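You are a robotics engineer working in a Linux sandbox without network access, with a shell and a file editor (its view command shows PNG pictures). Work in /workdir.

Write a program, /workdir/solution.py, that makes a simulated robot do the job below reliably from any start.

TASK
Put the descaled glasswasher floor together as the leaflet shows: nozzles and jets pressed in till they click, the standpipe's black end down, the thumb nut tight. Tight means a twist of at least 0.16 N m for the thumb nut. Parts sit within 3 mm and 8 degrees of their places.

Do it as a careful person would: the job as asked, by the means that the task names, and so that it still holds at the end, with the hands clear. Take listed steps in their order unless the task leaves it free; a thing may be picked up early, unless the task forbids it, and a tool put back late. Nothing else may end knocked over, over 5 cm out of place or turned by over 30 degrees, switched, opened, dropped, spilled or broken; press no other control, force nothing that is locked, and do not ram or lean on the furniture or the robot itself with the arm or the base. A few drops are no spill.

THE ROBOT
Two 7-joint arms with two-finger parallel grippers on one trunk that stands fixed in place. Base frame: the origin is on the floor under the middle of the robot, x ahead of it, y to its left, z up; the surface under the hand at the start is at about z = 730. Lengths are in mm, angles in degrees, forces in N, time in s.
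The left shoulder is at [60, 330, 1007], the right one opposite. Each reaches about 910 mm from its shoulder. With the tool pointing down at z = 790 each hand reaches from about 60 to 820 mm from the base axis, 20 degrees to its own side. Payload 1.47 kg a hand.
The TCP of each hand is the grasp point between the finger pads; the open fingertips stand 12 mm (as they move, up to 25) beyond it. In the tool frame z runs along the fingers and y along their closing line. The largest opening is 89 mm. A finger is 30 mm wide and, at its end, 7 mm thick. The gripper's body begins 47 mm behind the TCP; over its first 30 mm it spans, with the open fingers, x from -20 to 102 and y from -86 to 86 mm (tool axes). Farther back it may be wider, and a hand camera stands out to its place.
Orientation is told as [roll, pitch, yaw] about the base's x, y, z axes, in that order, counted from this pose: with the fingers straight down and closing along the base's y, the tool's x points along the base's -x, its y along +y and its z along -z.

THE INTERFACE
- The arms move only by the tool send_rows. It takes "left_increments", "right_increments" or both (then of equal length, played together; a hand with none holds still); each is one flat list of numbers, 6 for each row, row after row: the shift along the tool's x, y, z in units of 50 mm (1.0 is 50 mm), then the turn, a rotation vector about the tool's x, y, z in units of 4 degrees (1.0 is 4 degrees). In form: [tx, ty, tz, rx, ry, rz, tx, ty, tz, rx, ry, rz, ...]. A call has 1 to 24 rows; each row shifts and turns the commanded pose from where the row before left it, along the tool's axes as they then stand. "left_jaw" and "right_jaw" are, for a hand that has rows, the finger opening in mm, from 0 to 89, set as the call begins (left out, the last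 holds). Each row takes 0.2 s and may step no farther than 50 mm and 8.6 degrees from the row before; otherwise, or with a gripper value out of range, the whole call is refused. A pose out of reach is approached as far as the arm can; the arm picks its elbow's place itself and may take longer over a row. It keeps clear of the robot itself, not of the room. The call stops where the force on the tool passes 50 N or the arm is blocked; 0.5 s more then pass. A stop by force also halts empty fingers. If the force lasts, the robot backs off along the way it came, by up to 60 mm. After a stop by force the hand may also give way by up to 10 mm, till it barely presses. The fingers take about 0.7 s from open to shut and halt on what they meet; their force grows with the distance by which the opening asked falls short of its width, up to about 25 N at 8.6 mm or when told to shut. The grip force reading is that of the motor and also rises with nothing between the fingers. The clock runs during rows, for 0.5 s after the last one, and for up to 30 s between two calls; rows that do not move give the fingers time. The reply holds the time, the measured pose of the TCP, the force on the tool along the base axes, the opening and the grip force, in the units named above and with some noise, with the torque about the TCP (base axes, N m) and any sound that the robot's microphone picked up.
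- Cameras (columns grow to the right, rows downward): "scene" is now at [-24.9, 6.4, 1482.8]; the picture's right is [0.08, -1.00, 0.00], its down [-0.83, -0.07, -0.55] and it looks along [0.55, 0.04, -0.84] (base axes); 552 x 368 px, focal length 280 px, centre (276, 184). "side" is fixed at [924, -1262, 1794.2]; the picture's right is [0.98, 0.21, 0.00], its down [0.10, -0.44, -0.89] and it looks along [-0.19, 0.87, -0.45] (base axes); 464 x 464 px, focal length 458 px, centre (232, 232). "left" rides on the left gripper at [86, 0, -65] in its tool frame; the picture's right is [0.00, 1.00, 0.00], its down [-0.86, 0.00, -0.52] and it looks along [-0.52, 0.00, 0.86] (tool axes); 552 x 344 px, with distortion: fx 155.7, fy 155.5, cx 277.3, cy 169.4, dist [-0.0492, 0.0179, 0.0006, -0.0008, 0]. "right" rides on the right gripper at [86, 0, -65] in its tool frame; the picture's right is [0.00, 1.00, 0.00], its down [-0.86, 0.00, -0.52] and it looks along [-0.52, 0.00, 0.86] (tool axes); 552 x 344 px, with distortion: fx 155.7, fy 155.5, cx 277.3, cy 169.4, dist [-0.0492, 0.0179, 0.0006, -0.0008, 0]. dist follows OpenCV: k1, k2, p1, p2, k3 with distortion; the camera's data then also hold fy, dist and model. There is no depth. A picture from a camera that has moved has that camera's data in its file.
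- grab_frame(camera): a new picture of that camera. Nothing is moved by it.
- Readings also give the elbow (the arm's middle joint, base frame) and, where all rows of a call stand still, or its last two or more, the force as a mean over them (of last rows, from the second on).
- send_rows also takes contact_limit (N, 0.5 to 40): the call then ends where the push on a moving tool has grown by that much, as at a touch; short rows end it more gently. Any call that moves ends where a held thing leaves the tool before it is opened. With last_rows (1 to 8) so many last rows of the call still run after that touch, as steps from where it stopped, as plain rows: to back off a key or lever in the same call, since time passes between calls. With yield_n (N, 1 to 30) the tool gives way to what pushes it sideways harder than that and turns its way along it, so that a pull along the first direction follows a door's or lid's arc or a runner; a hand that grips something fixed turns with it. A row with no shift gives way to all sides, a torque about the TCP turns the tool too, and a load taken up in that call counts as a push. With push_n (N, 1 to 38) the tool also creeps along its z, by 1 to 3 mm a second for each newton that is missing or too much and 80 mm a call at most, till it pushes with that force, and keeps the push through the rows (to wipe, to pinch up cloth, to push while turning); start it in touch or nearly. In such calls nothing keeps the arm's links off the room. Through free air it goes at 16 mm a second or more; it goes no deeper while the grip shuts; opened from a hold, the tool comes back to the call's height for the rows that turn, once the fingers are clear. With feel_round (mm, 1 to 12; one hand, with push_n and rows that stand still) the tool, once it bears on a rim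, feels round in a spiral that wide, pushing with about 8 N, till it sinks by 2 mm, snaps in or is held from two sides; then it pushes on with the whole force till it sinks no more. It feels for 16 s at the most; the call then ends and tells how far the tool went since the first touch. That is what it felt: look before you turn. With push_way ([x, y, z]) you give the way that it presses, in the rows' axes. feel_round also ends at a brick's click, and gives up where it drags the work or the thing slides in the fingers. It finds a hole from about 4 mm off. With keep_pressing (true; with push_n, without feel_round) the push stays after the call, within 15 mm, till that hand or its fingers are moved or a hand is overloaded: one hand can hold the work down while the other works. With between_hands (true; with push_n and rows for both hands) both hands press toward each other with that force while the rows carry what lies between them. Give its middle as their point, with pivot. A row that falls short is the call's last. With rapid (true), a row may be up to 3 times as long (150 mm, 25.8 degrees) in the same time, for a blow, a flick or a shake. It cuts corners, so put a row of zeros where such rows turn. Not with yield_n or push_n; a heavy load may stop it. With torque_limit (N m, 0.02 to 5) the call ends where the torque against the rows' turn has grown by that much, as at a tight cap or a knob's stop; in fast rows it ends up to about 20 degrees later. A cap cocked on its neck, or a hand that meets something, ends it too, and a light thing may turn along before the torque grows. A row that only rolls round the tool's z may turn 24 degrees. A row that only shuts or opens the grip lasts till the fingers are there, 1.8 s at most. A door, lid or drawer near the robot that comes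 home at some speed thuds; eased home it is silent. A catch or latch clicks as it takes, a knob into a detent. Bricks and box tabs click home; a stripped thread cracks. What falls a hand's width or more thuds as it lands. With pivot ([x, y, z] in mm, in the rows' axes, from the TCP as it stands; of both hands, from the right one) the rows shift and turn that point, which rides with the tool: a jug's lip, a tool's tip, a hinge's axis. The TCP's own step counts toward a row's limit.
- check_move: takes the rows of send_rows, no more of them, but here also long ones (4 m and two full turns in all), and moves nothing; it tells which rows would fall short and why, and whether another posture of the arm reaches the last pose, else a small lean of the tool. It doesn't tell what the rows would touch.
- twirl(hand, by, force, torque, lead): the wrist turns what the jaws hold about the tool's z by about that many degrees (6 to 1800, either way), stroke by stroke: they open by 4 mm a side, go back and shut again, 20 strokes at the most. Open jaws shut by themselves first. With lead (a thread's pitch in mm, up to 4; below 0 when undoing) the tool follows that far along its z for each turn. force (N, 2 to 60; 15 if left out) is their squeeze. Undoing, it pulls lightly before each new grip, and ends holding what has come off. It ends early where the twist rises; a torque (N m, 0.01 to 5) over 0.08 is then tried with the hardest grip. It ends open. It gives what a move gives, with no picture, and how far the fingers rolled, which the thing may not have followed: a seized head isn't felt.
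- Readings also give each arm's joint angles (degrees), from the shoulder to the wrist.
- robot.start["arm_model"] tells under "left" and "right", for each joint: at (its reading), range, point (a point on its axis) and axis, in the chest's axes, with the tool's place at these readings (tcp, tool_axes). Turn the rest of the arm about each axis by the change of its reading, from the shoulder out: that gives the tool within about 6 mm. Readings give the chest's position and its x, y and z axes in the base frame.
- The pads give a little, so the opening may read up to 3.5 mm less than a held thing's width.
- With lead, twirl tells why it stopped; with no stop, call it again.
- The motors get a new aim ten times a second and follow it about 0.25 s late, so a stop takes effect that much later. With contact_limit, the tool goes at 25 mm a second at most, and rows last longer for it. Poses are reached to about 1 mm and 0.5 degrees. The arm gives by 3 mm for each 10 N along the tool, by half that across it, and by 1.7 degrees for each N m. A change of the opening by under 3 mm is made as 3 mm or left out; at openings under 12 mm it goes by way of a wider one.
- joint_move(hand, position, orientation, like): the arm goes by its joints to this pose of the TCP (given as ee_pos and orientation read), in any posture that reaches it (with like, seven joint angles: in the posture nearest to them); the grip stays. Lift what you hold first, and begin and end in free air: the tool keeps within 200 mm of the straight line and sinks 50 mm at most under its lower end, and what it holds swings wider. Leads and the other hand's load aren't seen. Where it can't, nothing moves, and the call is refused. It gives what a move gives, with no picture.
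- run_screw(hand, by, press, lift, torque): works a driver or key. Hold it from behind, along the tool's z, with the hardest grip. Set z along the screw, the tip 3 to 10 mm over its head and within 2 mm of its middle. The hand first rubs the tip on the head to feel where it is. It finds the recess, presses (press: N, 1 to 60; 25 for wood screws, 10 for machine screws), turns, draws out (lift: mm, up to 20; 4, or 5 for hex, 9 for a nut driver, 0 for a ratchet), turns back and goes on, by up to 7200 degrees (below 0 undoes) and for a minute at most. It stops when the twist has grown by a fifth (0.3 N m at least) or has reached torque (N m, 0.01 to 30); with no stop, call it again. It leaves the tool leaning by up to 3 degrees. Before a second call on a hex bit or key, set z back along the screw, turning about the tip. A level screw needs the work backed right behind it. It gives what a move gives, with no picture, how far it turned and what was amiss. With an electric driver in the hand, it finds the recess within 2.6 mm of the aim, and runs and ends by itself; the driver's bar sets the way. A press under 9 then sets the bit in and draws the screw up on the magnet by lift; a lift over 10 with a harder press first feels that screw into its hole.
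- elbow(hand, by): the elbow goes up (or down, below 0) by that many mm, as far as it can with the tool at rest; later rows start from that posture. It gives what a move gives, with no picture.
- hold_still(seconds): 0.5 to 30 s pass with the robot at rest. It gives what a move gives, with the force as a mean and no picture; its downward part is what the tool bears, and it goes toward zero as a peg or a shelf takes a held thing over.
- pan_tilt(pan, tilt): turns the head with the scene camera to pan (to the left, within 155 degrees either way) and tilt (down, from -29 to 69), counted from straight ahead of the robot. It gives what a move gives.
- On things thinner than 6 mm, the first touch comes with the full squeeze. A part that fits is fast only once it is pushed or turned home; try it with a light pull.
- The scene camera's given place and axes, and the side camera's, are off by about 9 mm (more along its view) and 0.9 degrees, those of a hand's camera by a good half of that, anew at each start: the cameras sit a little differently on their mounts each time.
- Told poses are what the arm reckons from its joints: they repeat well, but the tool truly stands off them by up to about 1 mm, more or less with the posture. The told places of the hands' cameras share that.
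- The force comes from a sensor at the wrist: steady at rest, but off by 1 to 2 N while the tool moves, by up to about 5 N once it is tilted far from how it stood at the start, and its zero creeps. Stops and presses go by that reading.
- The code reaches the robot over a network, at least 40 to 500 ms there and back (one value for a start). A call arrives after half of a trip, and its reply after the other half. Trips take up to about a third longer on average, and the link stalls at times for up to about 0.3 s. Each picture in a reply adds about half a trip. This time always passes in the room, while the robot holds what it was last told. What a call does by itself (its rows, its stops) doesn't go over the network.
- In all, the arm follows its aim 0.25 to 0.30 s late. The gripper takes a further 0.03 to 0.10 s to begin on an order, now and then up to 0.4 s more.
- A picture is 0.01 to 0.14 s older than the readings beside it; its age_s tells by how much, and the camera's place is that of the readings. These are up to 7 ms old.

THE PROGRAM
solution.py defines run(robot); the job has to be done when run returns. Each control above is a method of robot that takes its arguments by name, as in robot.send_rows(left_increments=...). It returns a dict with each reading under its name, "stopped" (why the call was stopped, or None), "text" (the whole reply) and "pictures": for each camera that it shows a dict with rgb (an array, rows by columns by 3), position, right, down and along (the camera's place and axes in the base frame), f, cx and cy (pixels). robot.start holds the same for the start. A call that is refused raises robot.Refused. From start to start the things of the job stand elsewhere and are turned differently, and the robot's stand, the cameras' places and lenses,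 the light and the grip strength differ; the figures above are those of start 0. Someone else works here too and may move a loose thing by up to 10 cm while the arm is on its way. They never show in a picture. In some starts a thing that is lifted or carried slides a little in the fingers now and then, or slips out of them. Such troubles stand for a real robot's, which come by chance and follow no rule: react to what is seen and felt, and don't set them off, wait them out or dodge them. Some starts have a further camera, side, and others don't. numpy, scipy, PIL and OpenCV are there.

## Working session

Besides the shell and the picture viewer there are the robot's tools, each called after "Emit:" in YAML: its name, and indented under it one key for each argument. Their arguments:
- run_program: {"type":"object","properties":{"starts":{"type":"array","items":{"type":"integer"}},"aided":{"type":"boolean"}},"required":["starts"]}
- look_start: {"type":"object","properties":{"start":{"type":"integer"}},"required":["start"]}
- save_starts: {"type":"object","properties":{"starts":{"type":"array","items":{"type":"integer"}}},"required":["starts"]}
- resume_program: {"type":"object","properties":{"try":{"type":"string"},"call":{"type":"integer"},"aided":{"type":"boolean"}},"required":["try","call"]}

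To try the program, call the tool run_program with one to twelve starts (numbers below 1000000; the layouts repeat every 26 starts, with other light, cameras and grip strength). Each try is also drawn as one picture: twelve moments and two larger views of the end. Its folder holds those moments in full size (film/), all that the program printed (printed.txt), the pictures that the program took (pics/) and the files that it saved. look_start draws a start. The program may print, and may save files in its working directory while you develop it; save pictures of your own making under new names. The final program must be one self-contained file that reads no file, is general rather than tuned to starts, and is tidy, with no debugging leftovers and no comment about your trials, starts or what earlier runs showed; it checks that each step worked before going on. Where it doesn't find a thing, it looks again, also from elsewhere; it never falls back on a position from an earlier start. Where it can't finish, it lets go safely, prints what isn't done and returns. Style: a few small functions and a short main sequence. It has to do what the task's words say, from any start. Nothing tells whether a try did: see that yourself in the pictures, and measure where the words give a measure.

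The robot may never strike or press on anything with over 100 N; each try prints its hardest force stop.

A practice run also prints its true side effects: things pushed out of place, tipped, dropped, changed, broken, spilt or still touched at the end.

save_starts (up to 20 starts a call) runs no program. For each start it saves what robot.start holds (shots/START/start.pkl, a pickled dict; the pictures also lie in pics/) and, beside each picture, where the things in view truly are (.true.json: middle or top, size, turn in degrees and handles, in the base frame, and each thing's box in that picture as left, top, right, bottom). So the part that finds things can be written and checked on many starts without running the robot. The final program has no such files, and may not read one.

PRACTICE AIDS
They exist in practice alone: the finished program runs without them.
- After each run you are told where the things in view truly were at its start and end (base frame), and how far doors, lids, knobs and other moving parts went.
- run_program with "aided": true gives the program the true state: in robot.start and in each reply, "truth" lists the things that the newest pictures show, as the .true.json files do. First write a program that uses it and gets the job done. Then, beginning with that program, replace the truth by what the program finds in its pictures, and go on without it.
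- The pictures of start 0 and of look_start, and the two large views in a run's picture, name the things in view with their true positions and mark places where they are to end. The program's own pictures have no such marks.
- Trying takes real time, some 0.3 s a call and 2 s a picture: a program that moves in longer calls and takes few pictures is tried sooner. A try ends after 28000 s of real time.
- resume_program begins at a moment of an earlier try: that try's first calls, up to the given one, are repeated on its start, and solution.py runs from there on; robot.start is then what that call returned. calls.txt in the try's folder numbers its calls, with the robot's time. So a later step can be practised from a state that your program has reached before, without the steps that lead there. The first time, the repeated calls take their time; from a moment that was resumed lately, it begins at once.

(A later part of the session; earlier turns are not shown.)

```bash
cd /workdir/dev; cat s/3_move.py
```

```text
# ---------------------------------------------------------------- the hands

class Hand:
    """One arm. It keeps track of the commanded pose, on which all rows build."""

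    def __init__(self, robot, side):
        self.robot, self.side, self.sign = robot, side, 1 if side == 'left' else -1
        self.shoulder = np.array([60, 330 * self.sign, 1007.0])
        self.home = np.array([400, 450 * self.sign, 1000.0])
        self.eye, self.grip = np.zeros(7), None
        self.reset_posture()
        self.read(robot.hold_still(seconds=0.5))
        picture = robot.grab_frame(camera=side)['pictures'][side]
        self.mount = self.seen_axes.T @ (picture['position'] - self.seen)
        self.mount_axes = self.seen_axes.T @ np.column_stack([picture[k] for k in ('right', 'down', 'along')])

    def read(self, reply, anew=True):
        self.reply = reply
        self.seen = np.array(reply[self.side + '_ee_pos'], float)
        angles = Rotation.from_euler('xyz', reply[self.side + '_orientation'], degrees=True)
        self.seen_axes = angles.as_matrix() @ np.diag([-1.0, 1.0, -1.0])
        self.force = np.array(reply[self.side + '_contact_force'], float)
        self.opening = reply[self.side + '_opening']
        if anew:
            self.at, self.axes, self.count = self.seen, self.seen_axes, 1
        elif norm(self.force) < 1.5:
            self.count = min(self.count + 1, 8)
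            self.at = self.at + (self.seen - self.at) / self.count
            self.axes = self.axes @ turned(Rotation.from_matrix(self.axes.T @ self.seen_axes).as_rotvec(degrees=True) / self.count)
        trace(self)  # dbg

    def reset_posture(self):
        self.read(self.robot.joint_move(hand=self.side, position=self.home.tolist(), orientation=[0, 0, 180],
                                        like=[-19, -22, 0, 133, 0, 68, -19]))

    def look(self):
        self.follow([(self.at, self.axes)] * 2)
        view = View(self.robot.grab_frame(camera=self.side)['pictures'][self.side], self, self.opening)
        keep(view)  # dbg
        return view

    def follow(self, poses, jaw=None, **options):
        """Plays a list of (place, axes) as rows. Gives False where a touch that was asked for ended them."""
        if jaw is not None:
            options[self.side + '_jaw'] = float(np.clip(jaw, 0, 89))
        for first in range(0, len(poses), 24):
            rows = []
            for at, axes in poses[first:first + 24]:
                rows += [*self.axes.T @ (at - self.at) / 50, *Rotation.from_matrix(self.axes.T @ axes).as_rotvec(degrees=True) / 4]
                self.at, self.axes = at, axes
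            reply = self.robot.send_rows(**{self.side + '_increments': [float(x) for x in rows]}, **options)
            ended = reply['stopped'] or ('out of reach' in reply['text'] and 'out of reach')
            self.read(reply, anew=ended or 'push_n' in options)
            if self.grip and self.opening < self.grip.width - 4.5:
                name, self.grip = self.grip.kind.name, None
                raise Trouble(f'the {name} slipped out of the fingers')
            if ended and not {'contact_limit', 'push_n'} & set(options):
                raise Trouble(ended)
            if ended:
                return False
        return True

    def path(self, at, axes, step=45, start=None, longer=0):
        """A straight way, turning so that the camera never passes between the hand and the shoulder."""
        ends = []
        for place, (heading, swing) in ((self.at if start is None else start, tool_angles(self.axes)), (at, tool_angles(axes))):
            azimuth = heading_of(place - self.shoulder)
            ends.append(np.r_[place, azimuth + wrap(heading - azimuth), swing])
        change = ends[1] - ends[0]
        n = int(max((norm(change[:3]) + longer) / step, norm(change[3:]) / 7)) + 1
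        return [(q[:3], turned(q[4:]) @ tool_axes(q[3])) for q in np.linspace(*ends, n + 1)[1:]]

    def go(self, at, axes=None, step=45, **options):
        return self.follow(self.path(np.array(at, float), self.axes if axes is None else axes, step), **options)

    def jaw(self, opening):
        self.follow([(self.at, self.axes)] * 2, jaw=opening)

    def release(self, gap=12):
        self.grip = None
        self.jaw(self.opening + gap)

    def strain(self, at, axes):
        """What poses cost the arm; no end of it where they are out of reach."""
        flange = at - 247 * axes[..., 2] - self.shoulder
        aside = flange - np.sum(flange * axes[..., 2], -1, keepdims=True) * axes[..., 2]
        stretch = norm(flange - 76 * aside / norm(aside, axis=-1, keepdims=True), axis=-1)
        twist = abs(wrap(heading_of(axes[..., 0].T) - heading_of(flange.T)))
        beyond = (stretch - 600) / 20, (300 - stretch) / 70, (-self.sign * at[..., 1] - 100) / 120, twist / 110
        cost = np.sum(np.maximum(beyond, 0) ** 2, 0)
        return np.where((stretch > 644) | (stretch < 150) | (twist > 155), np.inf, cost)


def gripper_points(opening):
    """Points all over the gripper's underside, in the tool's frame."""
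    fingers = [[x, side * (opening / 2 + y), fingertip(opening) - z] for side in (1, -1) for x in (-15, -7.5, 0, 7.5, 15)
               for y, z in ((0, 0), (7, 0), (12, 19), (14, 35), (20, 42), (27, 48), (35, 54), (42, 58))]
    palm = [[x, y, -47] for x in range(-20, 103, 10) for y in range(-40, 41, 10) if x <= 20 or abs(y) <= 30]
    wrist = [circle([0, 0, -z], radius, 30)[:, 0] for z, radius in ((75, 50), (110, 55), (150, 65), (200, 90), (247, 125))]
    return np.vstack([fingers, palm, *wrist])


class Room:
    """The heights of all that is in the way, with several margins."""

    def __init__(self, blocks):
        heights = np.maximum(relief(blocks), TABLE - 20)
        self.maps = np.array([cv2.dilate(heights, disc(margin)) + margin / 2 for margin in (2, 4, 8, 14)])

    def crowding(self, points):
        i, j = np.moveaxis(cells(points), -1, 0)
        return np.tensordot([20, 2, 0.6, 0.2], np.sqrt((points[..., 2] < self.maps[:, i, j]).sum(-1)), 1)

    def cost(self, hand, at, axes, points):
        return hand.strain(at, axes) + self.crowding(at[..., None, :] + points @ np.swapaxes(axes, -1, -2))


class Grip:
    """How a part sits in a hand. The pads close on the vertical through a point, their lowest corner level with it."""

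    def __init__(self, hand, part, point, width, heading, lean):
        self.hand, self.kind, self.tilt, self.width, self.lean = hand, part.kind, part.tilt, width, lean
        axes = tool_axes(heading, lean)
        at = point + (15 - lean / 3) * np.sin(np.radians(lean)) * UP - axes @ [-lean / 3, 0, fingertip(width)]
        self.origin, self.frame = axes.T @ (part.origin - at), axes.T @ part.frame

    @classmethod
    def upright(cls, hand, kind, lean):
        part = Part(kind, 0, 0)
        return cls(hand, part, part.origin + kind.grip * UP, 2 * np.interp(kind.grip + 1, *np.transpose(kind.profile)), 0, lean)

    def pose(self, origin, frame):
        """The tool's pose that puts the part there."""
        axes = frame @ self.frame.T
        return origin - axes @ self.origin, axes

    def cost(self, room, origin, frame, top, gap=12):
        """The cost of holding the part there, and of bringing its bottom down from the height top."""
        at, axes = self.pose(origin, frame)
        return room.cost(self.hand, at, axes, gripper_points(self.width + gap)) + self.hand.strain(at + (top - origin[2]) * UP, axes)

    def points(self):
        part = Part(self.kind, 0, 0, level=0)
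        rims = np.vstack(part.blocks())[:, 0]
        return self.origin + np.vstack([rims, rims * [1, 1, 0], [[0, 0, 0]]]) @ self.frame.T

    def where(self):
        return self.hand.seen + self.hand.seen_axes @ self.origin

    def go(self, origin, frame, **options):
        return self.hand.go(*self.pose(origin, frame), **options)

    def measure(self):
        """Looks where the part sits between the pads. Gives the view, with the part masked out."""
        view = self.hand.look()

        def pose(v):
            return view.tcp + view.axes @ (self.origin + self.frame[:, :2] @ v), view.axes @ self.frame

        shift, found = fit_part([view], self.kind, pose, [0, 0], [5, 1])
        print('  HELD', self.kind.name, shift, found)  # dbg
        self.origin = self.origin + self.frame[:, :2] @ shift
        view.hide(view.tcp + self.points() @ view.axes.T)
        return view


# ---------------------------------------------------------------- the workplace

class Bench:
    """What is known of the table and all on it."""

    def __init__(self, robot):
        self.left, self.right = self.hands = [Hand(robot, side) for side in ('left', 'right')]
        self.floor = self.table = None
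        self.calibrated, self.rounds = False, 0
        self.others, self.loose, self.fitted, self.angles = [], [], [], {}

    def site(self, kind, spot=(0, 0)):
        """A part in its place: spot is given on the plate or, for nozzles and jets, on their arm."""
        heading = self.angles.get(CARRIER.get(kind, kind), self.floor[2])
        x, y, _ = self.floor + turned(heading * UP) @ [*spot, 0]
        return Part(kind, x, y, heading, level=kind.seat)

    def open_spots(self, kind):
        spots = {PIPE: [PIPE_HOLE], CUP: CUP_HOLES, LID: CUP_HOLES}.get(kind, [(0, 0)])
        if kind in CARRIER:
            spots = [(x, 0) for x in CARRIER[kind].holes]
        return [spot for spot in spots if (kind, spot) not in self.fitted]

    def missing(self):
        return [kind for kind in KINDS for _ in self.open_spots(kind)]

    def spindle(self):
        return np.r_[self.floor[:2], SPINDLE]

    def floor_blocks(self, without=()):
        shapes = rectangle(150, 140, PLATE, 4), circle([0, 0, 785], 30), circle([0, 0, SPINDLE], 5)
        parts = [self.site(*entry) for entry in self.fitted if entry[0] not in without]
        return [placed(shape, *self.floor) for shape in shapes] + [block for part in parts for block in part.blocks()]

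    def blocks(self, without=()):
        loose = [block for part in self.loose if part not in without for block in part.blocks()]
        return self.floor_blocks(without) + self.others + loose

    def free(self, blocks, margin=0):
        return cv2.dilate(self.table, disc(10)) * (cv2.dilate(relief(blocks), disc(margin)) == 0)

    def travel(self, hand, at, axes, jaw=None, alone=True):
        """Moves a hand up, across and down, by the lowest way that is clear."""
        other = self.right if hand is self.left else self.left
        if alone:
            self.park(other)
        room = Room(self.blocks())
        points = np.vstack([gripper_points(hand.opening), gripper_points(jaw or hand.opening)] + ([hand.grip.points()] if hand.grip else []))
        rises = range(0, 300, 25)
        for up, down, back in sorted(((a, b, c) for a in rises for b in rises for c in (0, 80, 160)), key=lambda r: r @ np.array([1, 1, 2])):
            start, end = hand.at + up * UP, at + down * UP
            if room.cost(hand, start, hand.axes, points) > 50 + hand.strain(hand.at, hand.axes):
                continue
            poses = [(start, hand.axes)] + hand.path(end, axes, 45, start, 3.2 * back)
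            places, frames = (np.array(x) for x in zip(*poses))
            places[:, 0] -= back * np.sin(np.linspace(0, np.pi, len(poses)))
            swept = places[:, None] + points @ np.swapaxes(frames, 1, 2)
            if np.isfinite(hand.strain(places[1:], frames[1:]).sum()) and not room.crowding(np.linspace(swept[:-1], swept[1:], 4)).any():
                break
        else:
            raise Trouble('there is no clear way')
        print('  WAY', up, down, back)  # dbg
        if up:
            hand.go(start)
        hand.follow(list(zip(places, frames))[1:], jaw=jaw)
        if down:
            hand.go(at)

    def park(self, hand):
        if norm(hand.at - hand.home) > 20:
            self.travel(hand, hand.home, tool_axes(0), alone=False)
        if abs(hand.reply[hand.side + '_joint angles'][2]) > 15:
            hand.reset_posture()

    def look_at(self, point, distance, hands=None, turn=0):
        """Looks down at a point, the camera turned aside from the arm's direction by about that much."""
        room, points, options = Room(self.blocks()), gripper_points(70), []
        for hand in hands or self.hands:
            azimuth = heading_of(point - hand.shoulder)
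            for off, lean, slant in ((a, b, c) for a in range(-135, 136, 15) for b in (0, 15, 30, 45) for c in (10, 20, 32)):
                axes = tool_axes(azimuth + turn + off, lean)
                at = point - axes @ (distance * turned([0, -slant, 0])[:, 2] + hand.mount)
                cost = room.cost(hand, at, axes, points) + 3 * room.crowding(at - 10 * UP + points @ axes.T)
                options.append((cost + abs(off) / 15 + abs(slant - lean - 15) / 15 + norm(at - hand.at) / 400, hand, at, axes))
        cost, hand, at, axes = min(options, key=lambda option: option[0])
        if cost > 40:
            raise Trouble('there is no place to look from')
        self.travel(hand, at, axes, jaw=70)
        return hand.look()

    def read_arm(self, view, kind, focus=None):
        filled = [spot[0] for small, spot in self.fitted if small is SMALL[kind]]
        arm = measure_arm(view, self.site(kind), filled, focus)
        self.angles[kind] = arm.heading
        return arm

    def overview(self):
        views = []
        for hand in self.hands:
            self.park(hand)
            for y, lean in ((500, 0), (410, 30), (130, 30)):
                hand.go([530 - 30 * (self.rounds % 3), hand.sign * y, 955], tool_axes(-90 * hand.sign, lean), jaw=89)
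                views.append(hand.look())
            hand.go(hand.home, tool_axes(0))
        self.rounds += 1
        return views

    def meet(self):
        """Finds the plate and the leaflet roughly, then measures the plate and the cameras from close by."""
        views = self.overview()
        self.table, self.floor = find_table(views), find_floor(views, range(0, 180, 3))
        self.others = find_leaflet(views, self.free(self.floor_blocks(), 4))
        middle = np.r_[self.floor[:2], PLATE]
        close = [self.look_at(middle + [0, aside, 0], 240, [hand], turn) for hand in self.hands
                 for aside, turn in ((130, 70), (-130, 70), (-130, -70), (130, -70))]
        before, self.floor = self.floor, calibrate(close, self.hands, find_floor(close, range(0, 180, 3)))
        if norm(self.floor[:2] - before[:2]) > 15:
            views = self.overview()
        self.take_stock(views + close)
        self.calibrated = True

    def survey(self, extra):
        """Looks the table over again, and from so many places more."""
        views = self.overview()
        floor, found = fit_floor(views, find_floor(views, self.floor[2] + np.arange(-30, 31, 3)), (4, 2, 1.5))
        print('REFLOOR', floor - self.floor, found)  # dbg
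        if norm(floor - self.floor) > 2:
            self.angles = {kind: angle + floor[2] - self.floor[2] for kind, angle in self.angles.items()}
            self.floor = floor
        for angle in np.arange(extra) * 137.5:
            views.append(self.look_at(np.r_[self.floor[:2], TABLE] + way(angle) * [150, 350, 0], 260, turn=60 * np.sin(angle)))
        self.take_stock(views)

    def take_stock(self, views):
        for view in views:
            view.mask_gripper()
        self.table = find_table(views)
        self.others = find_leaflet(views, self.free(self.floor_blocks()))
        self.others += find_rack(views, self.free(self.floor_blocks() + self.others))
        self.loose = find_parts(views, self.missing(), self.free(self.floor_blocks() + self.others))
        stock(self)  # dbg
```

```bash
cd /workdir/dev; cat s/4_job.py
```

```text
# ---------------------------------------------------------------- planning

HOVER = 55
GOOD = 22


def upright(heading):
    return turned(heading * UP)


def entry_height(kind):
    """The height at which a part's bottom first meets what takes it."""
    return {PIPE: PLATE, CUP: PLATE, LID: CUP.seat + 40}.get(kind, SPINDLE)


def end_height(kind):
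    """How far down the hand brings a part. The bush slides the rest of its way, or the spindle would meet the palm."""
    return {BUSH: 797, NUT: SPINDLE - 3}.get(kind, kind.seat)


def fitting_cost(bench, room, grip, site, heading):
    origin, frame = np.r_[site.x, site.y, end_height(site.kind)], upright(heading)
    cost = grip.cost(room, origin, frame, entry_height(site.kind) + 15)
    if site.kind in CARRIER:
        cost += grip.hand.strain(*grip.pose(bench.spindle() + 15 * UP, frame)) / 2
    return cost


def working_cost(bench, room, kind, heading):
    """How hard the holes of an arm are to reach at this heading."""
    small = SMALL[kind]
    cost = 30 * (kind is RINSE and abs(wrap(heading - bench.angles[WASH], 180)) < 22)
    for hand in bench.hands if kind is WASH else [bench.right]:
        grips = [Grip.upright(hand, small, lean) for lean in (0, 15, 30, 40)]
        for along in kind.holes[::3]:
            site = Part(small, *(bench.spindle() + along * way(heading))[:2])
            cost += min(15, *(fitting_cost(bench, room, grip, site, heading + side) + grip.lean / 8 for grip in grips for side in (90, -90)))
    return cost / (2 if kind is WASH else 1)


def ways_to_fit(bench, kind):
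    """For each hand and lean of the tool, the best way to fit a part: (cost, grip, spot, heading)."""
    room, goals = Room(bench.blocks()), []
    for spot in bench.open_spots(kind):
        if kind in CARRIER:
            goals += [(abs(off) / 5 - abs(spot[0]) / 50, spot, bench.site(kind).heading + side + off) for side in (90, -90) for off in (-15, 0, 15)]
        elif kind.bar:
            costs = {heading: working_cost(bench, room, kind, heading) for heading in range(0, 180, 10)}
            goals += [(cost - min(costs.values()), spot, heading + side) for heading, cost in costs.items() for side in (0, 180)]
        else:
            goals += [(0, spot, heading) for heading in range(0, 360, 15)]
    grips = [Grip.upright(hand, kind, lean) for hand in bench.hands for lean in ((0, 2, 4, 6) if kind is NUT else (0, 10, 20, 30, 40))]
    return [min(((cost + grip.lean / (1 if kind is NUT else 8) + fitting_cost(bench, room, grip, bench.site(kind, spot), heading), grip, spot, heading)
                 for cost, spot, heading in goals), key=lambda option: option[0]) for grip in grips]


def headings_to_take(part):
    """The headings at which a part may be thought to rest, as far as a grip is concerned."""
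    if part.kind.bar:
        return part.heading, part.heading + 180
    return [part.heading] if part.tilt == 90 else range(0, 360, 15)


def best_take(room, grips, part):
    """The cheapest of these grips on a part: (cost, grip, part as gripped, gap of the open fingers)."""
    turns = [part.at(part.x, part.y, heading) for heading in headings_to_take(part)]
    return min(((grip.cost(room, turn.origin, turn.frame, turn.origin[2] + HOVER, gap) + (gap < 16), grip, turn, gap)
                for grip in grips for turn in turns for gap in (16, 8)), key=lambda option: option[0])


def passing_grip(hand, part):
    """A grip on the bottom end, which leaves the top to the other hand."""
    part, stub = part.at(0, 0, 0), part.kind.grip - 3.2
    width = 2 * np.interp(stub, *np.transpose(part.kind.profile))
    if part.tilt == 180:
        return Grip(hand, part, part.origin - stub * UP, width, 0, 0)
    return Grip(hand, part, np.r_[part.origin[0] + stub - 15, 0, part.level + max(1.5, part.radius - 10)], width, 180, 0)


def shifting_grips(hand, part):
    """Grips that serve to move a part as it rests."""
    part, leans = part.at(0, 0, 0), (0, 15, 30, 40)
    if part.tilt == 0:
        return [Grip.upright(hand, part.kind, lean) for lean in leans]
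    low = np.array([0, 0, part.level + 1.5])
    if part.tilt == 180:
        return [Grip(hand, part, low, 2 * part.radius, 0, lean) for lean in leans]
    thickest = np.mean([h for h, r in part.kind.profile if r == part.radius]) - part.length / 2
    return ([Grip(hand, part, low + [thickest, 0, 0], 2 * part.radius, heading, lean) for heading in (0, 180) for lean in leans]
            + [Grip(hand, part, low, part.length, heading, lean) for heading in (90, -90) for lean in leans])


def best_plan(bench, room, part, ways):
    """The cheapest way from where a part rests to its place: (cost, take, way to fit)."""
    if part.tilt:
        take = best_take(room, [passing_grip(bench.left, part)], part)
        pairs = [(take, option) for option in ways if option[1].hand is bench.right]
    else:
        pairs = [(best_take(room, [option[1]], part), option) for option in ways if np.isfinite(option[0])]
    return min(((take[0] + option[0], take, option) for take, option in pairs), key=lambda plan: plan[0], default=(np.inf, None, None))


# ---------------------------------------------------------------- taking and handing on

def pick_up(bench, part, ways):
    """Takes a part. Gives the way to fit it, or None if it first has to be put somewhere better."""
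    views = [bench.look_at(part.middle, 170, turn=50 * np.sign(part.y))]
    planned = None
    for _ in range(4):
        seen = locate(views[-2:], part)
        bench.loose[bench.loose.index(part)] = part = seen
        if planned and planned.tilt == part.tilt and (part.tilt != 90 or abs(wrap(planned.heading - part.heading)) < 15):
            break
        room = Room(bench.blocks(without=[part]))
        cost, take, option = best_plan(bench, room, part, ways)
        if cost > GOOD + min(option[0] for option in ways):
            take, option = best_take(room, [grip for hand in bench.hands for grip in shifting_grips(hand, part)], part), None
        _, grip, planned, gap = take
        print('PLAN', part.kind.name, part.tilt, round(cost, 1), grip.hand.side, 'lean', grip.lean, 'h', round(planned.heading), 'gap', gap, round(take[0], 1), option and (round(option[0], 1), option[1].lean, *option[2:]))  # dbg
        if take[0] > 150:
            raise Trouble(f'the {part.kind.name} is out of reach')
        at, axes = grip.pose(planned.origin, planned.frame)
        bench.travel(grip.hand, at + HOVER * UP, axes, jaw=grip.width + gap)
        views.append(grip.hand.look())
    else:
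        raise Trouble(f'it is not clear how the {part.kind.name} rests')
    if part.kind.bar or part.tilt == 90:
        planned = part.at(part.x, part.y, planned.heading + wrap(part.heading - planned.heading, 180))
    else:
        planned = part.at(part.x, part.y, planned.heading)
    grip.go(planned.origin + 30 * UP, planned.frame)
    if not grip.go(planned.origin, planned.frame, step=5, contact_limit=5) and grip.where()[2] > planned.origin[2] + 2:
        raise Trouble(f'the fingers met something at the {part.kind.name}')
    close_on(grip, planned.origin, planned.frame)
    bench.loose.remove(part)
    return grip.hand, option


def close_on(grip, origin, frame):
    hand = grip.hand
    hand.jaw(0)
    if not -4.5 < hand.opening - grip.width < 1.5:
        raise Trouble(f'the fingers missed the {grip.kind.name}')
    grip.origin, grip.frame = hand.seen_axes.T @ (origin - hand.seen), hand.seen_axes.T @ frame
    hand.grip = grip


def set_down(bench, grip, ways):
    """Puts the held part on a free spot of the table from which it can be fitted."""
    room, near = Room(bench.blocks()), grip.where()
    reach = 150 if grip.kind.bar else 45
    free = cv2.erode(bench.table, disc(60)) * bench.free(bench.blocks(), reach)
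    options = []
    for x, y in GRID[::20, ::20][free[::20, ::20] > 0]:
        cost, _, part, _ = best_take(room, [grip], Part(grip.kind, x, y, 0, grip.tilt)) if grip.tilt != 90 else (np.inf, 0, 0, 0)
        parts = [Part(grip.kind, x, y, heading, 90) for heading in range(0, 360, 30)] if grip.tilt == 90 else [part]
        options += [(grip.cost(room, p.origin, p.frame, p.origin[2] + HOVER) + norm(p.origin - near) / 100, p) for p in parts]
    options = sorted((option for option in options if option[0] < 100), key=lambda option: option[0])[:150 if grip.tilt == 90 else 30]
    if not options:
        raise Trouble(f'there is no room for the {grip.kind.name}')
    _, part = min(options, key=lambda option: option[0] + min(best_plan(bench, room, option[1], ways)[0], 100))
    print('SET DOWN', part.x, part.y, part.heading)  # dbg
    bench.travel(grip.hand, *grip.pose(part.origin + 15 * UP, part.frame))
    grip.go(part.origin - UP, part.frame, step=3, contact_limit=3)
    grip.hand.release()
    bench.loose.append(part)


def hand_over(bench, giving, taking):
    """The left hand holds the part out with its top to the right hand, which takes it as if it stood upright."""
    frame = turned([giving.tilt / 2, 0, 0])
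    offered = frame @ turned([0, 0, -90] if giving.tilt == 90 else [0, 0, 90]) @ (np.eye(3) if giving.tilt == 90 else giving.frame)
    axis, room, near = frame[:, 2], Room(bench.blocks()), giving.where()
    inside = cv2.erode(bench.table, disc(90))[::15, ::15] > 0
    places = [np.array([x, y, z]) for x, y in GRID[::15, ::15][inside] if abs(y) < 300 and x < 650 for z in range(830, 1050, 30)]
    place = min(places, key=lambda p: 3 * giving.cost(room, p - 20 * UP, offered, p[2]) + 3 * taking.cost(room, p - 20 * UP, frame, p[2], 30)
                + p[2] / 30 + norm(p - near) / 150)
    print('HAND OVER', place)  # dbg
    bench.travel(giving.hand, *giving.pose(place, offered))
    bench.travel(taking.hand, *taking.pose(giving.where() + 110 * axis, frame), jaw=taking.width + 24, alone=False)
    taking.go(giving.where() + 25 * axis, frame)
    view = taking.hand.look()
    shift, found = fit_part([view], giving.kind, lambda v: (giving.where() + frame[:, :2] @ v, frame), [0, 0], [5, 1.5], (4, 2, 1.5))
    print('  OFFERED', shift, found)  # dbg
    origin = giving.where() + frame[:, :2] @ shift
    taking.go(origin, frame, step=6, contact_limit=5)
    close_on(taking, origin, frame)
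    giving.hand.release(24)
    giving.hand.go(giving.hand.at - 60 * giving.hand.axes[:, 2])
    bench.park(giving.hand)


# ---------------------------------------------------------------- fitting

def lower_on(bench, grip, spot, heading):
    """Lowers a part into its hole or over the spindle, feeling round where it bears on a rim."""
    hand, kind, frame = grip.hand, grip.kind, upright(heading)
    entry, end = entry_height(kind), end_height(kind)
    site = bench.site(kind, spot).origin * [1, 1, 0]
    bench.travel(hand, *grip.pose(site + (entry + 15) * UP, frame))
    floor, found = fit_floor([grip.measure()], bench.floor)
    print('  FLOOR', floor - bench.floor, found)  # dbg
    if found[0] < 0.3 or norm(floor - bench.floor) > 3:
        raise Trouble('the floor plate is not where it was')
    grip.go(site + (entry + 3) * UP, frame, step=8)
    for _ in range(4):
        grip.go(site + end * UP, frame, step=4, contact_limit=4)
        print('  LOWER', grip.where() - site - end * UP, hand.force)  # dbg
        if grip.where()[2] < end + (1.8 if kind is NUT else 3):
            return
        hand.follow([(hand.at, hand.axes)] * 2, push_n=8, feel_round=4, push_way=(hand.axes.T @ -UP).tolist())
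        site = grip.where() * [1, 1, 0]
    raise Trouble(f'the {kind.name} does not go down')


def tighten(hand):
    """Runs the nut down its thread."""
    hand.grip = None
    for _ in range(6):
        hand.read(hand.robot.twirl(hand=hand.side, by=1800, force=15, torque=0.25, lead=1.5))
        if 'torque asked' in (hand.reply['stopped'] or ''):
            return
    raise Trouble('the thumb nut does not come tight')


def touch_off(bench, grip, frame):
    """Touches the spindle's top with the stem to learn how far it stands out of the fingers."""
    top = bench.spindle()
    bench.travel(grip.hand, *grip.pose(top + 15 * UP, frame))
    grip.measure()
    grip.go(top + 5 * UP, frame, step=5)
    if grip.go(top - 8 * UP, frame, step=1.5, contact_limit=2):
        raise Trouble(f'the {grip.kind.name} sits askew in the fingers')
    print('  TOUCH', grip.where() - top, grip.hand.force)  # dbg
    grip.origin = grip.origin + grip.frame[:, 2] * (top[2] - grip.where()[2])
    grip.go(top + 15 * UP, frame)


def slide_in(grip, hole, outward, frame, depth):
    """Lands the stem short of the hole and slides it outward till it drops in. Gives the aim and the idle force."""
    hand = grip.hand
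    grip.go(hole - 3.5 * outward + 2 * UP, frame, step=8)
    idle, aim = hand.force, hole - 3.5 * outward - depth * UP - 0.9 * way(heading_of(hole - hand.shoulder))
    grip.go(aim, frame, step=2.5)
    landed = grip.where()[2]
    for step in [2.0] + 14 * [0.8]:
        aim = aim + step * outward
        grip.go(aim, frame)
        force = hand.force - idle
        print('    slide', np.array([outward, np.cross(UP, outward), UP]) @ (grip.where() - hole), np.array([outward, np.cross(UP, outward), UP]) @ force)  # dbg
        if -force @ outward > max(force[2], 2):
            return aim if grip.where()[2] < landed - 0.6 else None, idle
        if (grip.where() - hole) @ outward > 3.5:
            break
    return None, idle


def press_home(grip, aim, idle, outward, frame):
    """Presses in small steps, giving way sideways, till the part clicks."""
    hand = grip.hand
    down = 1.2 * UP + 0.4 * way(heading_of(aim - hand.shoulder))
    for step in range(24):
        aim = aim + 0.4 * ((hand.force - idle) @ outward) * outward - (step > 0) * down
        grip.go(aim, frame)
        print('    press', grip.where(), np.array([outward, np.cross(UP, outward), UP]) @ (hand.force - idle))  # dbg
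        if 'snap' in hand.reply['text']:
            return True
        if hand.force[2] - idle[2] > 22:
            break
    return False


def press_in(bench, grip, spot, heading):
    """Presses a nozzle or jet into its arm. The arm tips under the push, so the part is set to lean outward."""
    hand, kind, along = grip.hand, grip.kind, spot[0]
    carrier = CARRIER[kind]
    turn = heading - bench.angles[carrier]

    def aim_at(arm):
        outward = np.sign(along) * way(arm.heading)
        hole = arm.origin + along * way(arm.heading) + carrier.bar[1] * UP
        return hole, outward, turned(3 * np.cross(UP, outward)) @ upright(arm.heading + turn)

    for aside in (0, 1.2, -1.2, 0):
        if not aside:
            touch_off(bench, grip, upright(heading))
        hole, outward, frame = aim_at(bench.site(carrier))
        bench.travel(hand, *grip.pose(hole + 16 * UP - 15 * frame[:, 0], frame))
        hole, outward, frame = aim_at(bench.read_arm(grip.measure(), carrier, along))
        aim, idle = slide_in(grip, hole + aside * np.cross(UP, outward), outward, frame, 2.5 + 0.06 * abs(along))
        if aim is not None and press_home(grip, aim, idle, outward, frame):
            grip.go(np.r_[grip.where()[:2], kind.seat], frame, step=3)
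            return
        hand.go(hand.at + 20 * UP, step=5)
    raise Trouble(f'the {kind.name} does not click in')


def fit_next(bench, kind):
    """Fits one part of a kind."""
    for _ in range(4):
        parts = [part for part in bench.loose if part.kind is kind]
        if not parts:
            raise Trouble(f'no {kind.name} was found')
        ways = ways_to_fit(bench, kind)
        part = min(parts, key=lambda part: best_plan(bench, Room(bench.blocks(without=[part])), part, ways)[0])
        hand, option = pick_up(bench, part, ways)
        if option:
            break
        set_down(bench, hand.grip, ways_to_fit(bench, kind))
    else:
        raise Trouble(f'the {kind.name} cannot be brought to its place')
    _, grip, spot, heading = option
    if grip is not hand.grip:
        hand_over(bench, hand.grip, grip)
    (press_in if kind in CARRIER else lower_on)(bench, grip, spot, heading)
    if kind is NUT:
        tighten(grip.hand)
    grip.hand.release()
    bench.fitted.append((kind, spot))
    if kind.bar:
        bench.angles[kind] = heading
    bench.park(grip.hand)
    report(bench, kind)  # dbg


def align(bench, kind):
    """Turns an arm between open fingers: the wash arm along the line of the cups, the rinse arm across it."""
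    for _ in range(4):
        arm = bench.read_arm(bench.look_at(bench.site(kind).middle, 200), kind)
        turn = wrap(bench.floor[2] + 90 * (kind is RINSE) - arm.heading, 180)
        print('ALIGN', kind.name, round(turn, 1))  # dbg
        if abs(turn) < 2.5:
            return
        width = 2 * kind.bar[0] + 3
        room, points, options = Room(bench.blocks(without=[kind, SMALL[kind]])), gripper_points(width + 16), []
        for hand, along, facing, lean in ((a, b, c, d) for a in bench.hands for b in (86, -86) for c in (0, 180) for d in (0, 15, 30)):
            grip = Grip(hand, arm, arm.origin + along * way(arm.heading) + 5 * UP, width, arm.heading + facing, lean)
            poses = [grip.pose(arm.origin, upright(arm.heading + a)) for a in np.linspace(0, turn, int(abs(turn) / 5) + 2)]
            costs = [room.cost(hand, *pose, points) + hand.strain(pose[0] + 30 * UP, pose[1]) for pose in poses]
            options.append((max(costs) + lean / 10, hand, poses))
        cost, hand, poses = min(options, key=lambda option: option[0])
        if cost > 40:
            break
        bench.travel(hand, poses[0][0] + 30 * UP, poses[0][1], jaw=width + 16)
        if not hand.go(*poses[0], step=5, contact_limit=5):
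            break
        hand.jaw(width)
        bench.angles[kind] += turn
        hand.follow(poses[1:], contact_limit=8)
        hand.release(16)
    raise Trouble(f'the {kind.name} does not stand as the leaflet shows')


# ---------------------------------------------------------------- the job

def let_go(bench):
    """Puts down what the hands hold and takes them clear."""
    for hand in bench.hands:
        if hand.grip:
            hand.go(hand.at + max(SPINDLE + 10 - hand.grip.where()[2], 0) * UP, step=10, contact_limit=15)
            set_down(bench, hand.grip, ways_to_fit(bench, hand.grip.kind))
        elif hand.opening < 60:
            hand.release()
        bench.park(hand)


def persist(bench, step, kind):
    """Tries a step till it works, looking everything over after each failure."""
    for attempt in range(6):
        try:
            if attempt:
                let_go(bench)
            if not bench.calibrated:
                bench.meet()
            elif attempt:
                bench.survey(extra=2 * (attempt - 1))
            return step(bench, kind)
        except (Trouble, bench.left.robot.Refused) as trouble:
            print('Trying again:', trouble)
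    raise Trouble(f'the {kind.name} gave too much trouble')


def run(robot):
    bench = Bench(robot)
    try:
        for kind in KINDS:
            while bench.open_spots(kind):
                persist(bench, fit_next, kind)
            if kind in CARRIER:
                persist(bench, align, CARRIER[kind])
        for kind in (WASH, RINSE):
            persist(bench, align, kind)
    except Trouble as trouble:
        print(f'Stopped, as {trouble}. Not fitted:', ', '.join(kind.name for kind in bench.missing()) or 'nothing')
    let_go(bench)
```

```bash
cd /workdir/dev; cat s/9_dbg.py resume.py res.sh show.sh ctx.sh; cat off2.py sh.py crop.py t17.py; ls; ls /workdir; ls /workdir/*/ | head -80; nproc; free -g
```

```text
# ---------------------------------------------------------------- debugging
import pickle
np.set_printoptions(precision=2, suppress=True, linewidth=200)
KEPT = []
def trace(h):
    rep = h.reply
    extra = [l[:170] for l in rep['text'].split('\n') if not l.startswith(('left_', 'right_', 'chest', 'head', 'clock')) and 'joints allow' not in l]
    hd, ln = tool_angles(h.seen_axes)
    print('  .', h.side[0], rep['clock'], h.seen, 'h%.0f' % wrap(hd), ln[:2].round(), 'F', h.force, 'w', h.opening, 'J', [int(j) for j in rep[h.side + '_joint angles']], 'ez', int(rep[h.side + '_elbow'][2]), extra or '')
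def keep(view):
    KEPT.append(view.opening); print('  . picture', len(KEPT) - 1)
def save(bench):
    d = {k: getattr(bench, k) for k in ('floor', 'table', 'others', 'angles')}
    d['angles'] = {k.name: v for k, v in d['angles'].items()}
    d['fitted'] = [(k.name, s) for k, s in bench.fitted]
    d['loose'] = [(p.kind.name, p.x, p.y, p.heading, p.tilt, p.level) for p in bench.loose]
    d['hands'] = [(h.eye, h.mount, h.mount_axes) for h in bench.hands]
    pickle.dump(d, open('state%d.pkl' % len(bench.fitted), 'wb'))
def stock(bench):
    print('STOCK', len(bench.loose), 'of', len(bench.missing()), ' '.join(f'{p.kind.name.split()[-1]}({p.x:.0f},{p.y:.0f}) {p.score:.2f}/{p.second:.2f}' for p in bench.loose))
    save(bench)
def report(bench, kind):
    print('DONE', kind.name, len(bench.fitted), 'clock', bench.left.reply['clock'], bench.right.reply['clock']); save(bench)

def restore(bench, path):
    d = pickle.load(open(path, 'rb')); K = {k.name: k for k in KINDS}
    bench.floor, bench.table, bench.others = d['floor'], d['table'], d['others']
    bench.angles = {K[k]: v for k, v in d['angles'].items()}
    bench.fitted = [(K[k], s) for k, s in d['fitted']]
    bench.loose = [Part(K[p[0]], *p[1:]) for p in d['loose']]
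    for p in bench.loose: p.score = p.second = 0
    for h, v in zip(bench.hands, d['hands']): h.eye, h.mount, h.mount_axes = v
_init = Bench.__init__
def _new(self, robot):
    _init(self, robot); restore(self, STATE); self.calibrated = True
Bench.__init__ = _new
#!/bin/bash
# res.sh RUNPREFIX N [extra]: build for resuming after N parts; prints the call number
d=$(ls -d /workdir/runs/$1* | head -1)
cd /workdir/dev; (cat s/[1-9]*.py resume.py; echo "STATE = '$d/state$2.pkl'"; [ -n "$3" ] && cat $3) > ../solution.py
python3 - $d $2 <<'P'
import sys,re
d,n=sys.argv[1],int(sys.argv[2]); clock=0
for l in open(d+'/printed.txt'):
    m=re.match(r'  \. [lr] ([\d.]+) ',l)
    if m: clock=float(m[1])
    if (n==0 and l.startswith('STOCK')) or re.match(r'DONE .* %d clock'%n,l): break
print(d,'clock',clock)
P
#!/bin/bash
d=$(ls -d /workdir/runs/* | tail -1); [ -n "$1" ] && d=$(ls -d /workdir/runs/$1*)
echo $d; grep -vE "^  \. " $d/printed.txt | cut -c1-${2:-200}
#!/bin/bash
# ctx.sh RUN PATTERN NTH BEFORE AFTER
f=$(ls /workdir/runs/$1/trace.txt 2>/dev/null || ls /workdir/runs/$1/printed.txt)
n=$(grep -nE "$2" $f | sed -n "${3}p" | cut -d: -f1)
sed -n "$((n-${4:-12})),$((n+${5:-0}))p" $f | sed -E "s/ J \[[^]]*\] ez [0-9]+//; s/np.float64//g; s/; the commanded pose.*//; s/the force on the tool changed by as much as was asked/TOUCH/; s/  +/ /g" | cut -c1-${6:-200}
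from off import *
import os,re
np.set_printoptions(precision=2,suppress=True,linewidth=200)
def source(files=None):
    return ''.join(open('/workdir/dev/s/'+f).read() for f in sorted(os.listdir('/workdir/dev/s')) if f.endswith('.py') and (files is None or f[0] in files))
def mod(files=None):
    m = types.ModuleType('sol'); sys.modules['sol']=m; exec(compile(source(files), 'sol', 'exec'), m.__dict__); return m
def load(S,s,run='023'):
    L,T=pickle.load(open(glob.glob(f'/workdir/runs/{run}_start{s}/survey.pkl')[0],'rb'))[:2]
    H={k:types.SimpleNamespace(side=k,eye=np.zeros(7)) for k in('left','right')}
    V=[]
    for side,p,op,m,ma in L:
        H[side].mount,H[side].mount_axes=m,ma
        V.append(S.View(p,H[side],op))
    return H,V,T
def pics(run):
    d=glob.glob(f'/workdir/runs/{run}')[0]
    return [f for f in sorted(glob.glob(d+'/pics/*_*.png'),key=lambda f:int(os.path.basename(f).split('_')[0])) if not os.path.basename(f).startswith('000')][2:]
def views(S,run,idx,eyes=None):
    d=glob.glob(f'/workdir/runs/{run}')[0]; P=pics(run)
    st=sorted(glob.glob(d+'/state*.pkl'),key=os.path.getmtime); st=pickle.load(open(st[-1],'rb')) if st else None
    H={k:types.SimpleNamespace(side=k,eye=np.zeros(7),mount=np.array([86.4,0,-64.2]),mount_axes=np.array([[0,-.8564,-.5163],[1,0,0],[0,-.5163,.8564]])) for k in('left','right')}
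    if st:
        for h,v in zip(H.values(),st['hands']): h.eye,h.mount,h.mount_axes=v; h.eye=np.r_[h.eye,0][:7]
    ops={}; w={}
    for l in open(d+'/printed.txt'):
        m=re.match(r'  \. ([lr]) .* w ([\d.]+) J',l)
        if m: w[m[1]]=float(m[2])
        m=re.match(r'  \. picture (\d+)',l)
        if m: ops[int(m[1])]=dict(w)
    out=[]
    for i in idx:
        side='left' if 'left' in os.path.basename(P[i]) else 'right'
        out.append(S.View(loadpic(P[i]),H[side],ops.get(i,{}).get(side[0],70)))
    return H,out,st
# sh.py RUN:idx[,idx..] ... : contact sheet of pictures
from off2 import *
from PIL import Image
ims=[]
for a in sys.argv[1:]:
    run,idx=a.split(':'); P=pics(run)
    for i in map(int,idx.split(',')):
        im=np.array(Image.open(P[i]).convert('RGB')); cv2.putText(im,run[-8:]+' '+str(i),(4,16),0,0.5,(255,255,0),2); ims.append(im[:290])
while len(ims)%2 and len(ims)>1: ims.append(0*ims[0])
im=np.vstack([np.hstack(ims[i:i+2]) for i in range(0,len(ims),2)])
if os.path.exists('/tmp/a.png'): os.remove('/tmp/a.png')
Image.fromarray(im).resize((int(im.shape[1]*1.25),int(im.shape[0]*1.25)),Image.LANCZOS).save('/tmp/a.png')
# crop.py RUN:idx:cx:cy:half ... 
from off2 import *
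from PIL import Image
ims=[]
for a in sys.argv[1:]:
    run,idx,cx,cy,h=a.split(':'); P=pics(run); cx,cy,h=int(cx),int(cy),int(h)
    for i in map(int,idx.split(',')):
        im=np.array(Image.open(P[i]).convert('RGB').crop((cx-h,cy-h,cx+h,cy+h)).resize((340,340),Image.BICUBIC)); cv2.putText(im,run[-8:]+' '+str(i),(4,16),0,0.5,(255,255,0),1); ims.append(im)
if os.path.exists('/tmp/a.png'): os.remove('/tmp/a.png')
sheet(ims,cols=min(4,len(ims)))
from off2 import *
import time
S=mod()
exec(open('resume.py').read(), S.__dict__)
def bench(path):
    b=S.Bench.__new__(S.Bench); hs=[]
    for side in('left','right'):
        h=S.Hand.__new__(S.Hand); h.side=side; h.sign=1 if side=='left' else -1
        h.shoulder=np.array([60,330*h.sign,1007.]); h.home=np.array([400,450*h.sign,1000.]); h.at=h.seen=h.home; h.axes=h.seen_axes=S.tool_axes(0); h.grip=None; h.opening=70; hs.append(h)
    b.left,b.right=b.hands=hs
    S.restore(b,path); return b
if __name__=='__main__':
  b=bench(sys.argv[1]); print(b.floor)
  for kind in S.KINDS:
    while b.open_spots(kind):
        t=time.time(); ways=S.ways_to_fit(b,kind); t1=time.time()
        plans=[(S.best_plan(b,S.Room(b.blocks(without=[p])),p,ways),p) for p in b.loose if p.kind is kind]
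        (c,take,opt),p=min(plans,key=lambda r:r[0][0])
        print(kind.name,'(%d,%d)'%(p.x,p.y),'cost %.1f'%c,'minway %.1f'%min(w[0] for w in ways),take[1].hand.side,'lean',take[1].lean,'take %.1f h%d gap%d'%(take[0],take[2].heading,take[3]),'fit %.1f'%opt[0],opt[2],round(opt[3]),'t %.1f %.1f'%(t1-t,time.time()-t1))
        b.loose.remove(p); b.fitted.append((kind,opt[2]))
        if kind.bar: b.angles[kind]=opt[3]
    if kind is S.NOZZLE: b.angles[S.WASH]=b.floor[2]
    if kind is S.JET: b.angles[S.RINSE]=b.floor[2]+90
base.py
build.sh
cal023.pkl
crop.py
ctx.sh
data.py
ex1.py
ex10.py
ex11.py
ex12.py
ex13.py
ex14.py
ex15.py
ex16.py
ex17.py
ex18.py
ex19.py
ex2.py
ex20.py
ex3.py
ex4.py
ex5.py
ex6.py
ex7.py
ex8.py
ex9.py
exlib.py
fit.py
off.py
off2.py
res.sh
resume.py
s
sh.py
show.sh
src
st.py
st2.py
sv.py
t1.py
t10.py
t11.py
t12.py
t13.py
t14.py
t15.py
t16.py
t17.py
t18.py
t19.py
t2.py
t20.py
t3.py
t4.py
t5.py
t6.py
t7.py
t8.py
t9.py
vt.py
alltruth.txt
dev
pics
runs
shots
solution.py
start0
/workdir/dev/:
base.py
build.sh
cal023.pkl
crop.py
ctx.sh
data.py
ex1.py
ex10.py
ex11.py
ex12.py
ex13.py
ex14.py
ex15.py
ex16.py
ex17.py
ex18.py
ex19.py
ex2.py
ex20.py
ex3.py
ex4.py
ex5.py
ex6.py
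ex7.py
ex8.py
ex9.py
exlib.py
fit.py
off.py
off2.py
res.sh
resume.py
s
sh.py
show.sh
src
st.py
st2.py
sv.py
t1.py
t10.py
t11.py
t12.py
t13.py
t14.py
t15.py
t16.py
t17.py
t18.py
t19.py
t2.py
t20.py
t3.py
t4.py
t5.py
t6.py
t7.py
t8.py
t9.py
vt.py

/workdir/pics/:

/workdir/runs/:
003_start11
004_start0
005_start0
006_start0
007_start0
008_start0
009_start0
010_start0
011_start0
012_start0
013_start0
014_start0
015_start0
016_start0
017_start0
2
               total        used        free      shared  buff/cache   available
Mem:               3           0           3           0           0           3
Swap:              0           0           0
```

```bash
cd /workdir/dev; ./ctx.sh 028_start1 "slipped" 1 14 3 330; grep -n "Trying\|Stopped" ../runs/028_start1/printed.txt | cut -c1-200; ls ../runs/028_start1; echo; ./ctx.sh 028_start7 "no clear way" 1 10 2 250; grep -c . ../alltruth.txt; head -c 2500 ../alltruth.txt
```

```text
 . r 317.6 [ 732.4 -215.4 820.2] h-41 [-10. -11.] F [-0.2 0.1 0.4] w 70.5 
 . picture 26
 LOCATE strainer lid 0 [ 747.29 -226.4 -0. ] [0.59]
PLAN strainer lid 0 2.0 right lean 10 h 15 gap 16 0.0 ((2.0), 10, (-100, -85), 45)
 WAY 0 0 0
 . r 321.4 [ 746.6 -226.4 824.9] h15 [ 3. -9.] F [ 0.1 0.1 -0.1] w 30.4 
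 . r 322.8 [ 746.2 -225.9 825.2] h15 [ 3. -9.] F [-0.2 0.3 0.4] w 30.4 
 . picture 27
 LOCATE strainer lid 0 [ 746.93 -226.48 -0. ] [0.78]
 . r 325.5 [ 745.9 -226.5 800.2] h15 [ 3. -9.] F [-0.1 0.7 0.3] w 30.4 
 . r 327.9 [ 746.4 -226.6 770.2] h15 [ 3. -10.] F [0. 0.3 0.4] w 30.4 
 . r 329.7 [ 746.3 -226.6 770.1] h15 [ 3. -9.] F [0. 0.4 0.5] w 13.7 
 WAY 0 175 0
 . r 332.1 [631.8 -28.8 894.9] h31 [ 5. -8.] F [-0.2 0.3 0.3] w 0.0 ['stopped in row 6 (right hand): the held thing left the tool
Trying again: the strainer lid slipped out of the fingers
 . r 333.7 [631.7 -28.9 894.5] h31 [ 5. -8.] F [0.3 0.2 0.2] w 12.0 
 WAY 0 0 0
 . r 337.8 [ 400.9 -449.7 1000.2] h-0 [-0. -0.] F [0.1 0.3 0.1] w 12.0 
210:Trying again: the strainer lid slipped out of the fingers
239:Trying again: no strainer lid was found
272:Trying again: no strainer lid was found
321:Trying again: no strainer lid was found
380:Trying again: no strainer lid was found
449:Trying again: no strainer lid was found
450:Stopped, as the strainer lid gave too much trouble. Not fitted: strainer lid, bush, wash arm, nozzle, nozzle, nozzle, nozzle, spacer, rinse arm, jet, jet, jet, jet, washer, thumb nut
calls.txt
film
film.png
pics
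printed.txt
solution.py
state0.pkl
state1.pkl
state2.pkl
state3.pkl
state4.pkl

 . l 548.1 [705.6 -71. 844. ] h12 [ 7. -20.] F [ 0.4 0.5 12.2] w 17.9 
 press [706.9 -69.35 806.54] [-0.5 0.52 12.1 ]
 . l 548.9 [705.4 -71. 843.8] h12 [ 7. -20.] F [ 1.1 -0.6 12.6] w 17.9 
 press [706.79 -69.46 806.34] [ 0.73 0.96 12.5 ]
 . l 549.7 [705.3 -71. 843.5] h12 [ 7. -20.] F [ 0.7 -0.4 13.5] w 17.9 
 press [706.69 -69.46 806.04] [ 0.45 0.62 13.4 ]
 . l 550.6 [704.9 -71.1 840. ] h12 [ 7. -20.] F [ 1.5 -0.8 11.8] w 17.9 ['heard: snap']
 press [706.22 -69.51 802.54] [ 1.01 1.31 11.7 ]
 . l 552.4 [705.1 -71.2 842.6] h12 [ 7. -19.] F [-0.4 0.1 -0.2] w 17.9 
 . l 553.6 [705.5 -72.2 843.2] h12 [ 7. -19.] F [ 0. -0.2 0.6] w 29.7 
Trying again: there is no clear way
 . l 555.1 [705.3 -71.4 842.8] h12 [ 7. -19.] F [-0.1 -0.8 0.1] w 41.6 
Trying again: there is no clear way
442
== 0
   bearing bush [663, -34, 737] [32, 32, 15] 78 0 
   filter cup [341, -155, 750] [48, 48, 40] -20 0 
   filter cup [644, -157, 750] [48, 48, 40] -60 0 
   glasswasher floor [465, 50, 799] [300, 280, 138] -90 0 
   rinse arm [482, 343, 738] [270, 34, 17] 1 0 
   rinse jet [314, 362, 737] [14, 14, 20] -102 90 
   spacer [399, -237, 737] [26, 26, 14] 19 0 
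   standpipe [507, -170, 759] [30, 30, 58] 11 0 
   strainer lid [313, -319, 741] [52, 52, 23] 163 0 
   strainer lid [592, -375, 741] [52, 52, 23] 153 0 
   thrust washer [622, -298, 734] [29, 29, 8] -62 0 
   wash arm [472, 266, 739] [270, 44, 18] -3 0 
   wash nozzle [310, 503, 740] [18, 18, 20] -26 0 
   wash nozzle [440, 533, 740] [18, 18, 20] 162 0 
   wash nozzle [597, 524, 740] [18, 18, 20] -41 0 
   wash nozzle [619, 470, 740] [18, 18, 20] 173 180 
== 1
   bearing bush [432, -98, 737] [32, 32, 15] -155 0 
   filter cup [512, -177, 750] [48, 48, 40] 142 0 
   filter cup [601, -165, 750] [48, 48, 40] 7 0 
   glasswasher floor [615, 50, 799] [300, 280, 138] -90 0 
   rinse arm [615, 333, 738] [270, 34, 17] 0 0 
   rinse jet [533, 499, 737] [14, 14, 20] 126 90 
   spacer [774, -134, 737] [26, 26, 14] 13 0 
   standpipe [675, -452, 759] [30, 30, 58] 82 0 
   strainer lid [638, -349, 741] [52, 52, 23] 43 0 
   strainer lid [747, -227, 741] [52, 52, 23] 22 0 
   thrust washer [763, -425, 734] [29, 29, 8] 155 0 
   wash arm [576, 264, 739] [270, 44, 18] -2 0 
   wash nozzle [488, 517, 740] [18, 18, 20] 75 0 
   wash nozzle [744, 542, 740] [18, 18, 20] 85 0 
   wash nozzle [766, 452, 740] [18, 18, 20] 18 0 
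   wash nozzle [857, 411, 740] [18, 18, 20] -116 0 
== 2
   bearing bush [667, -214, 737] [32, 32, 15] 113 0 
   filter cup [568, -237, 750] [48, 48, 40] -72 0 
   filter cup [711, -441, 750] [48, 48, 40] -69 0 
   glasswasher floor [658, -9, 799] [300, 280, 138] -88 0 
   rinse arm [578, 268, 738] [270, 34, 17] 2 0 
   rinse jet [464, 361, 737] [14, 14, 20] -98 90 
   spacer [830, -349, 737] [26, 26, 14] 104 0 
   standpipe [559, -314, 759] [30, 30, 58] -46 0 
   strainer lid [461, -260, 741] [52, 52, 23] -17 0 
   strainer lid [594, -459, 741] [52, 52, 23] 148 0 
   thrust washer [736, -327, 734] [29, 29, 8] -2 0 
   wash arm [626, 205, 739] [270, 44, 18] -1 0 
   wash nozzle [593, 494, 740] [18, 18, 20] 118 0 
   wash nozzle [639, 481, 740] [18, 18, 20] 140 0 
   wash nozzle [670, 553, 740] [18, 18, 20] 103 0 
   wash nozzle [790, 294, 740] [18, 18, 20] 171 0 
== 3
   bearing bush [605, -198, 73
```

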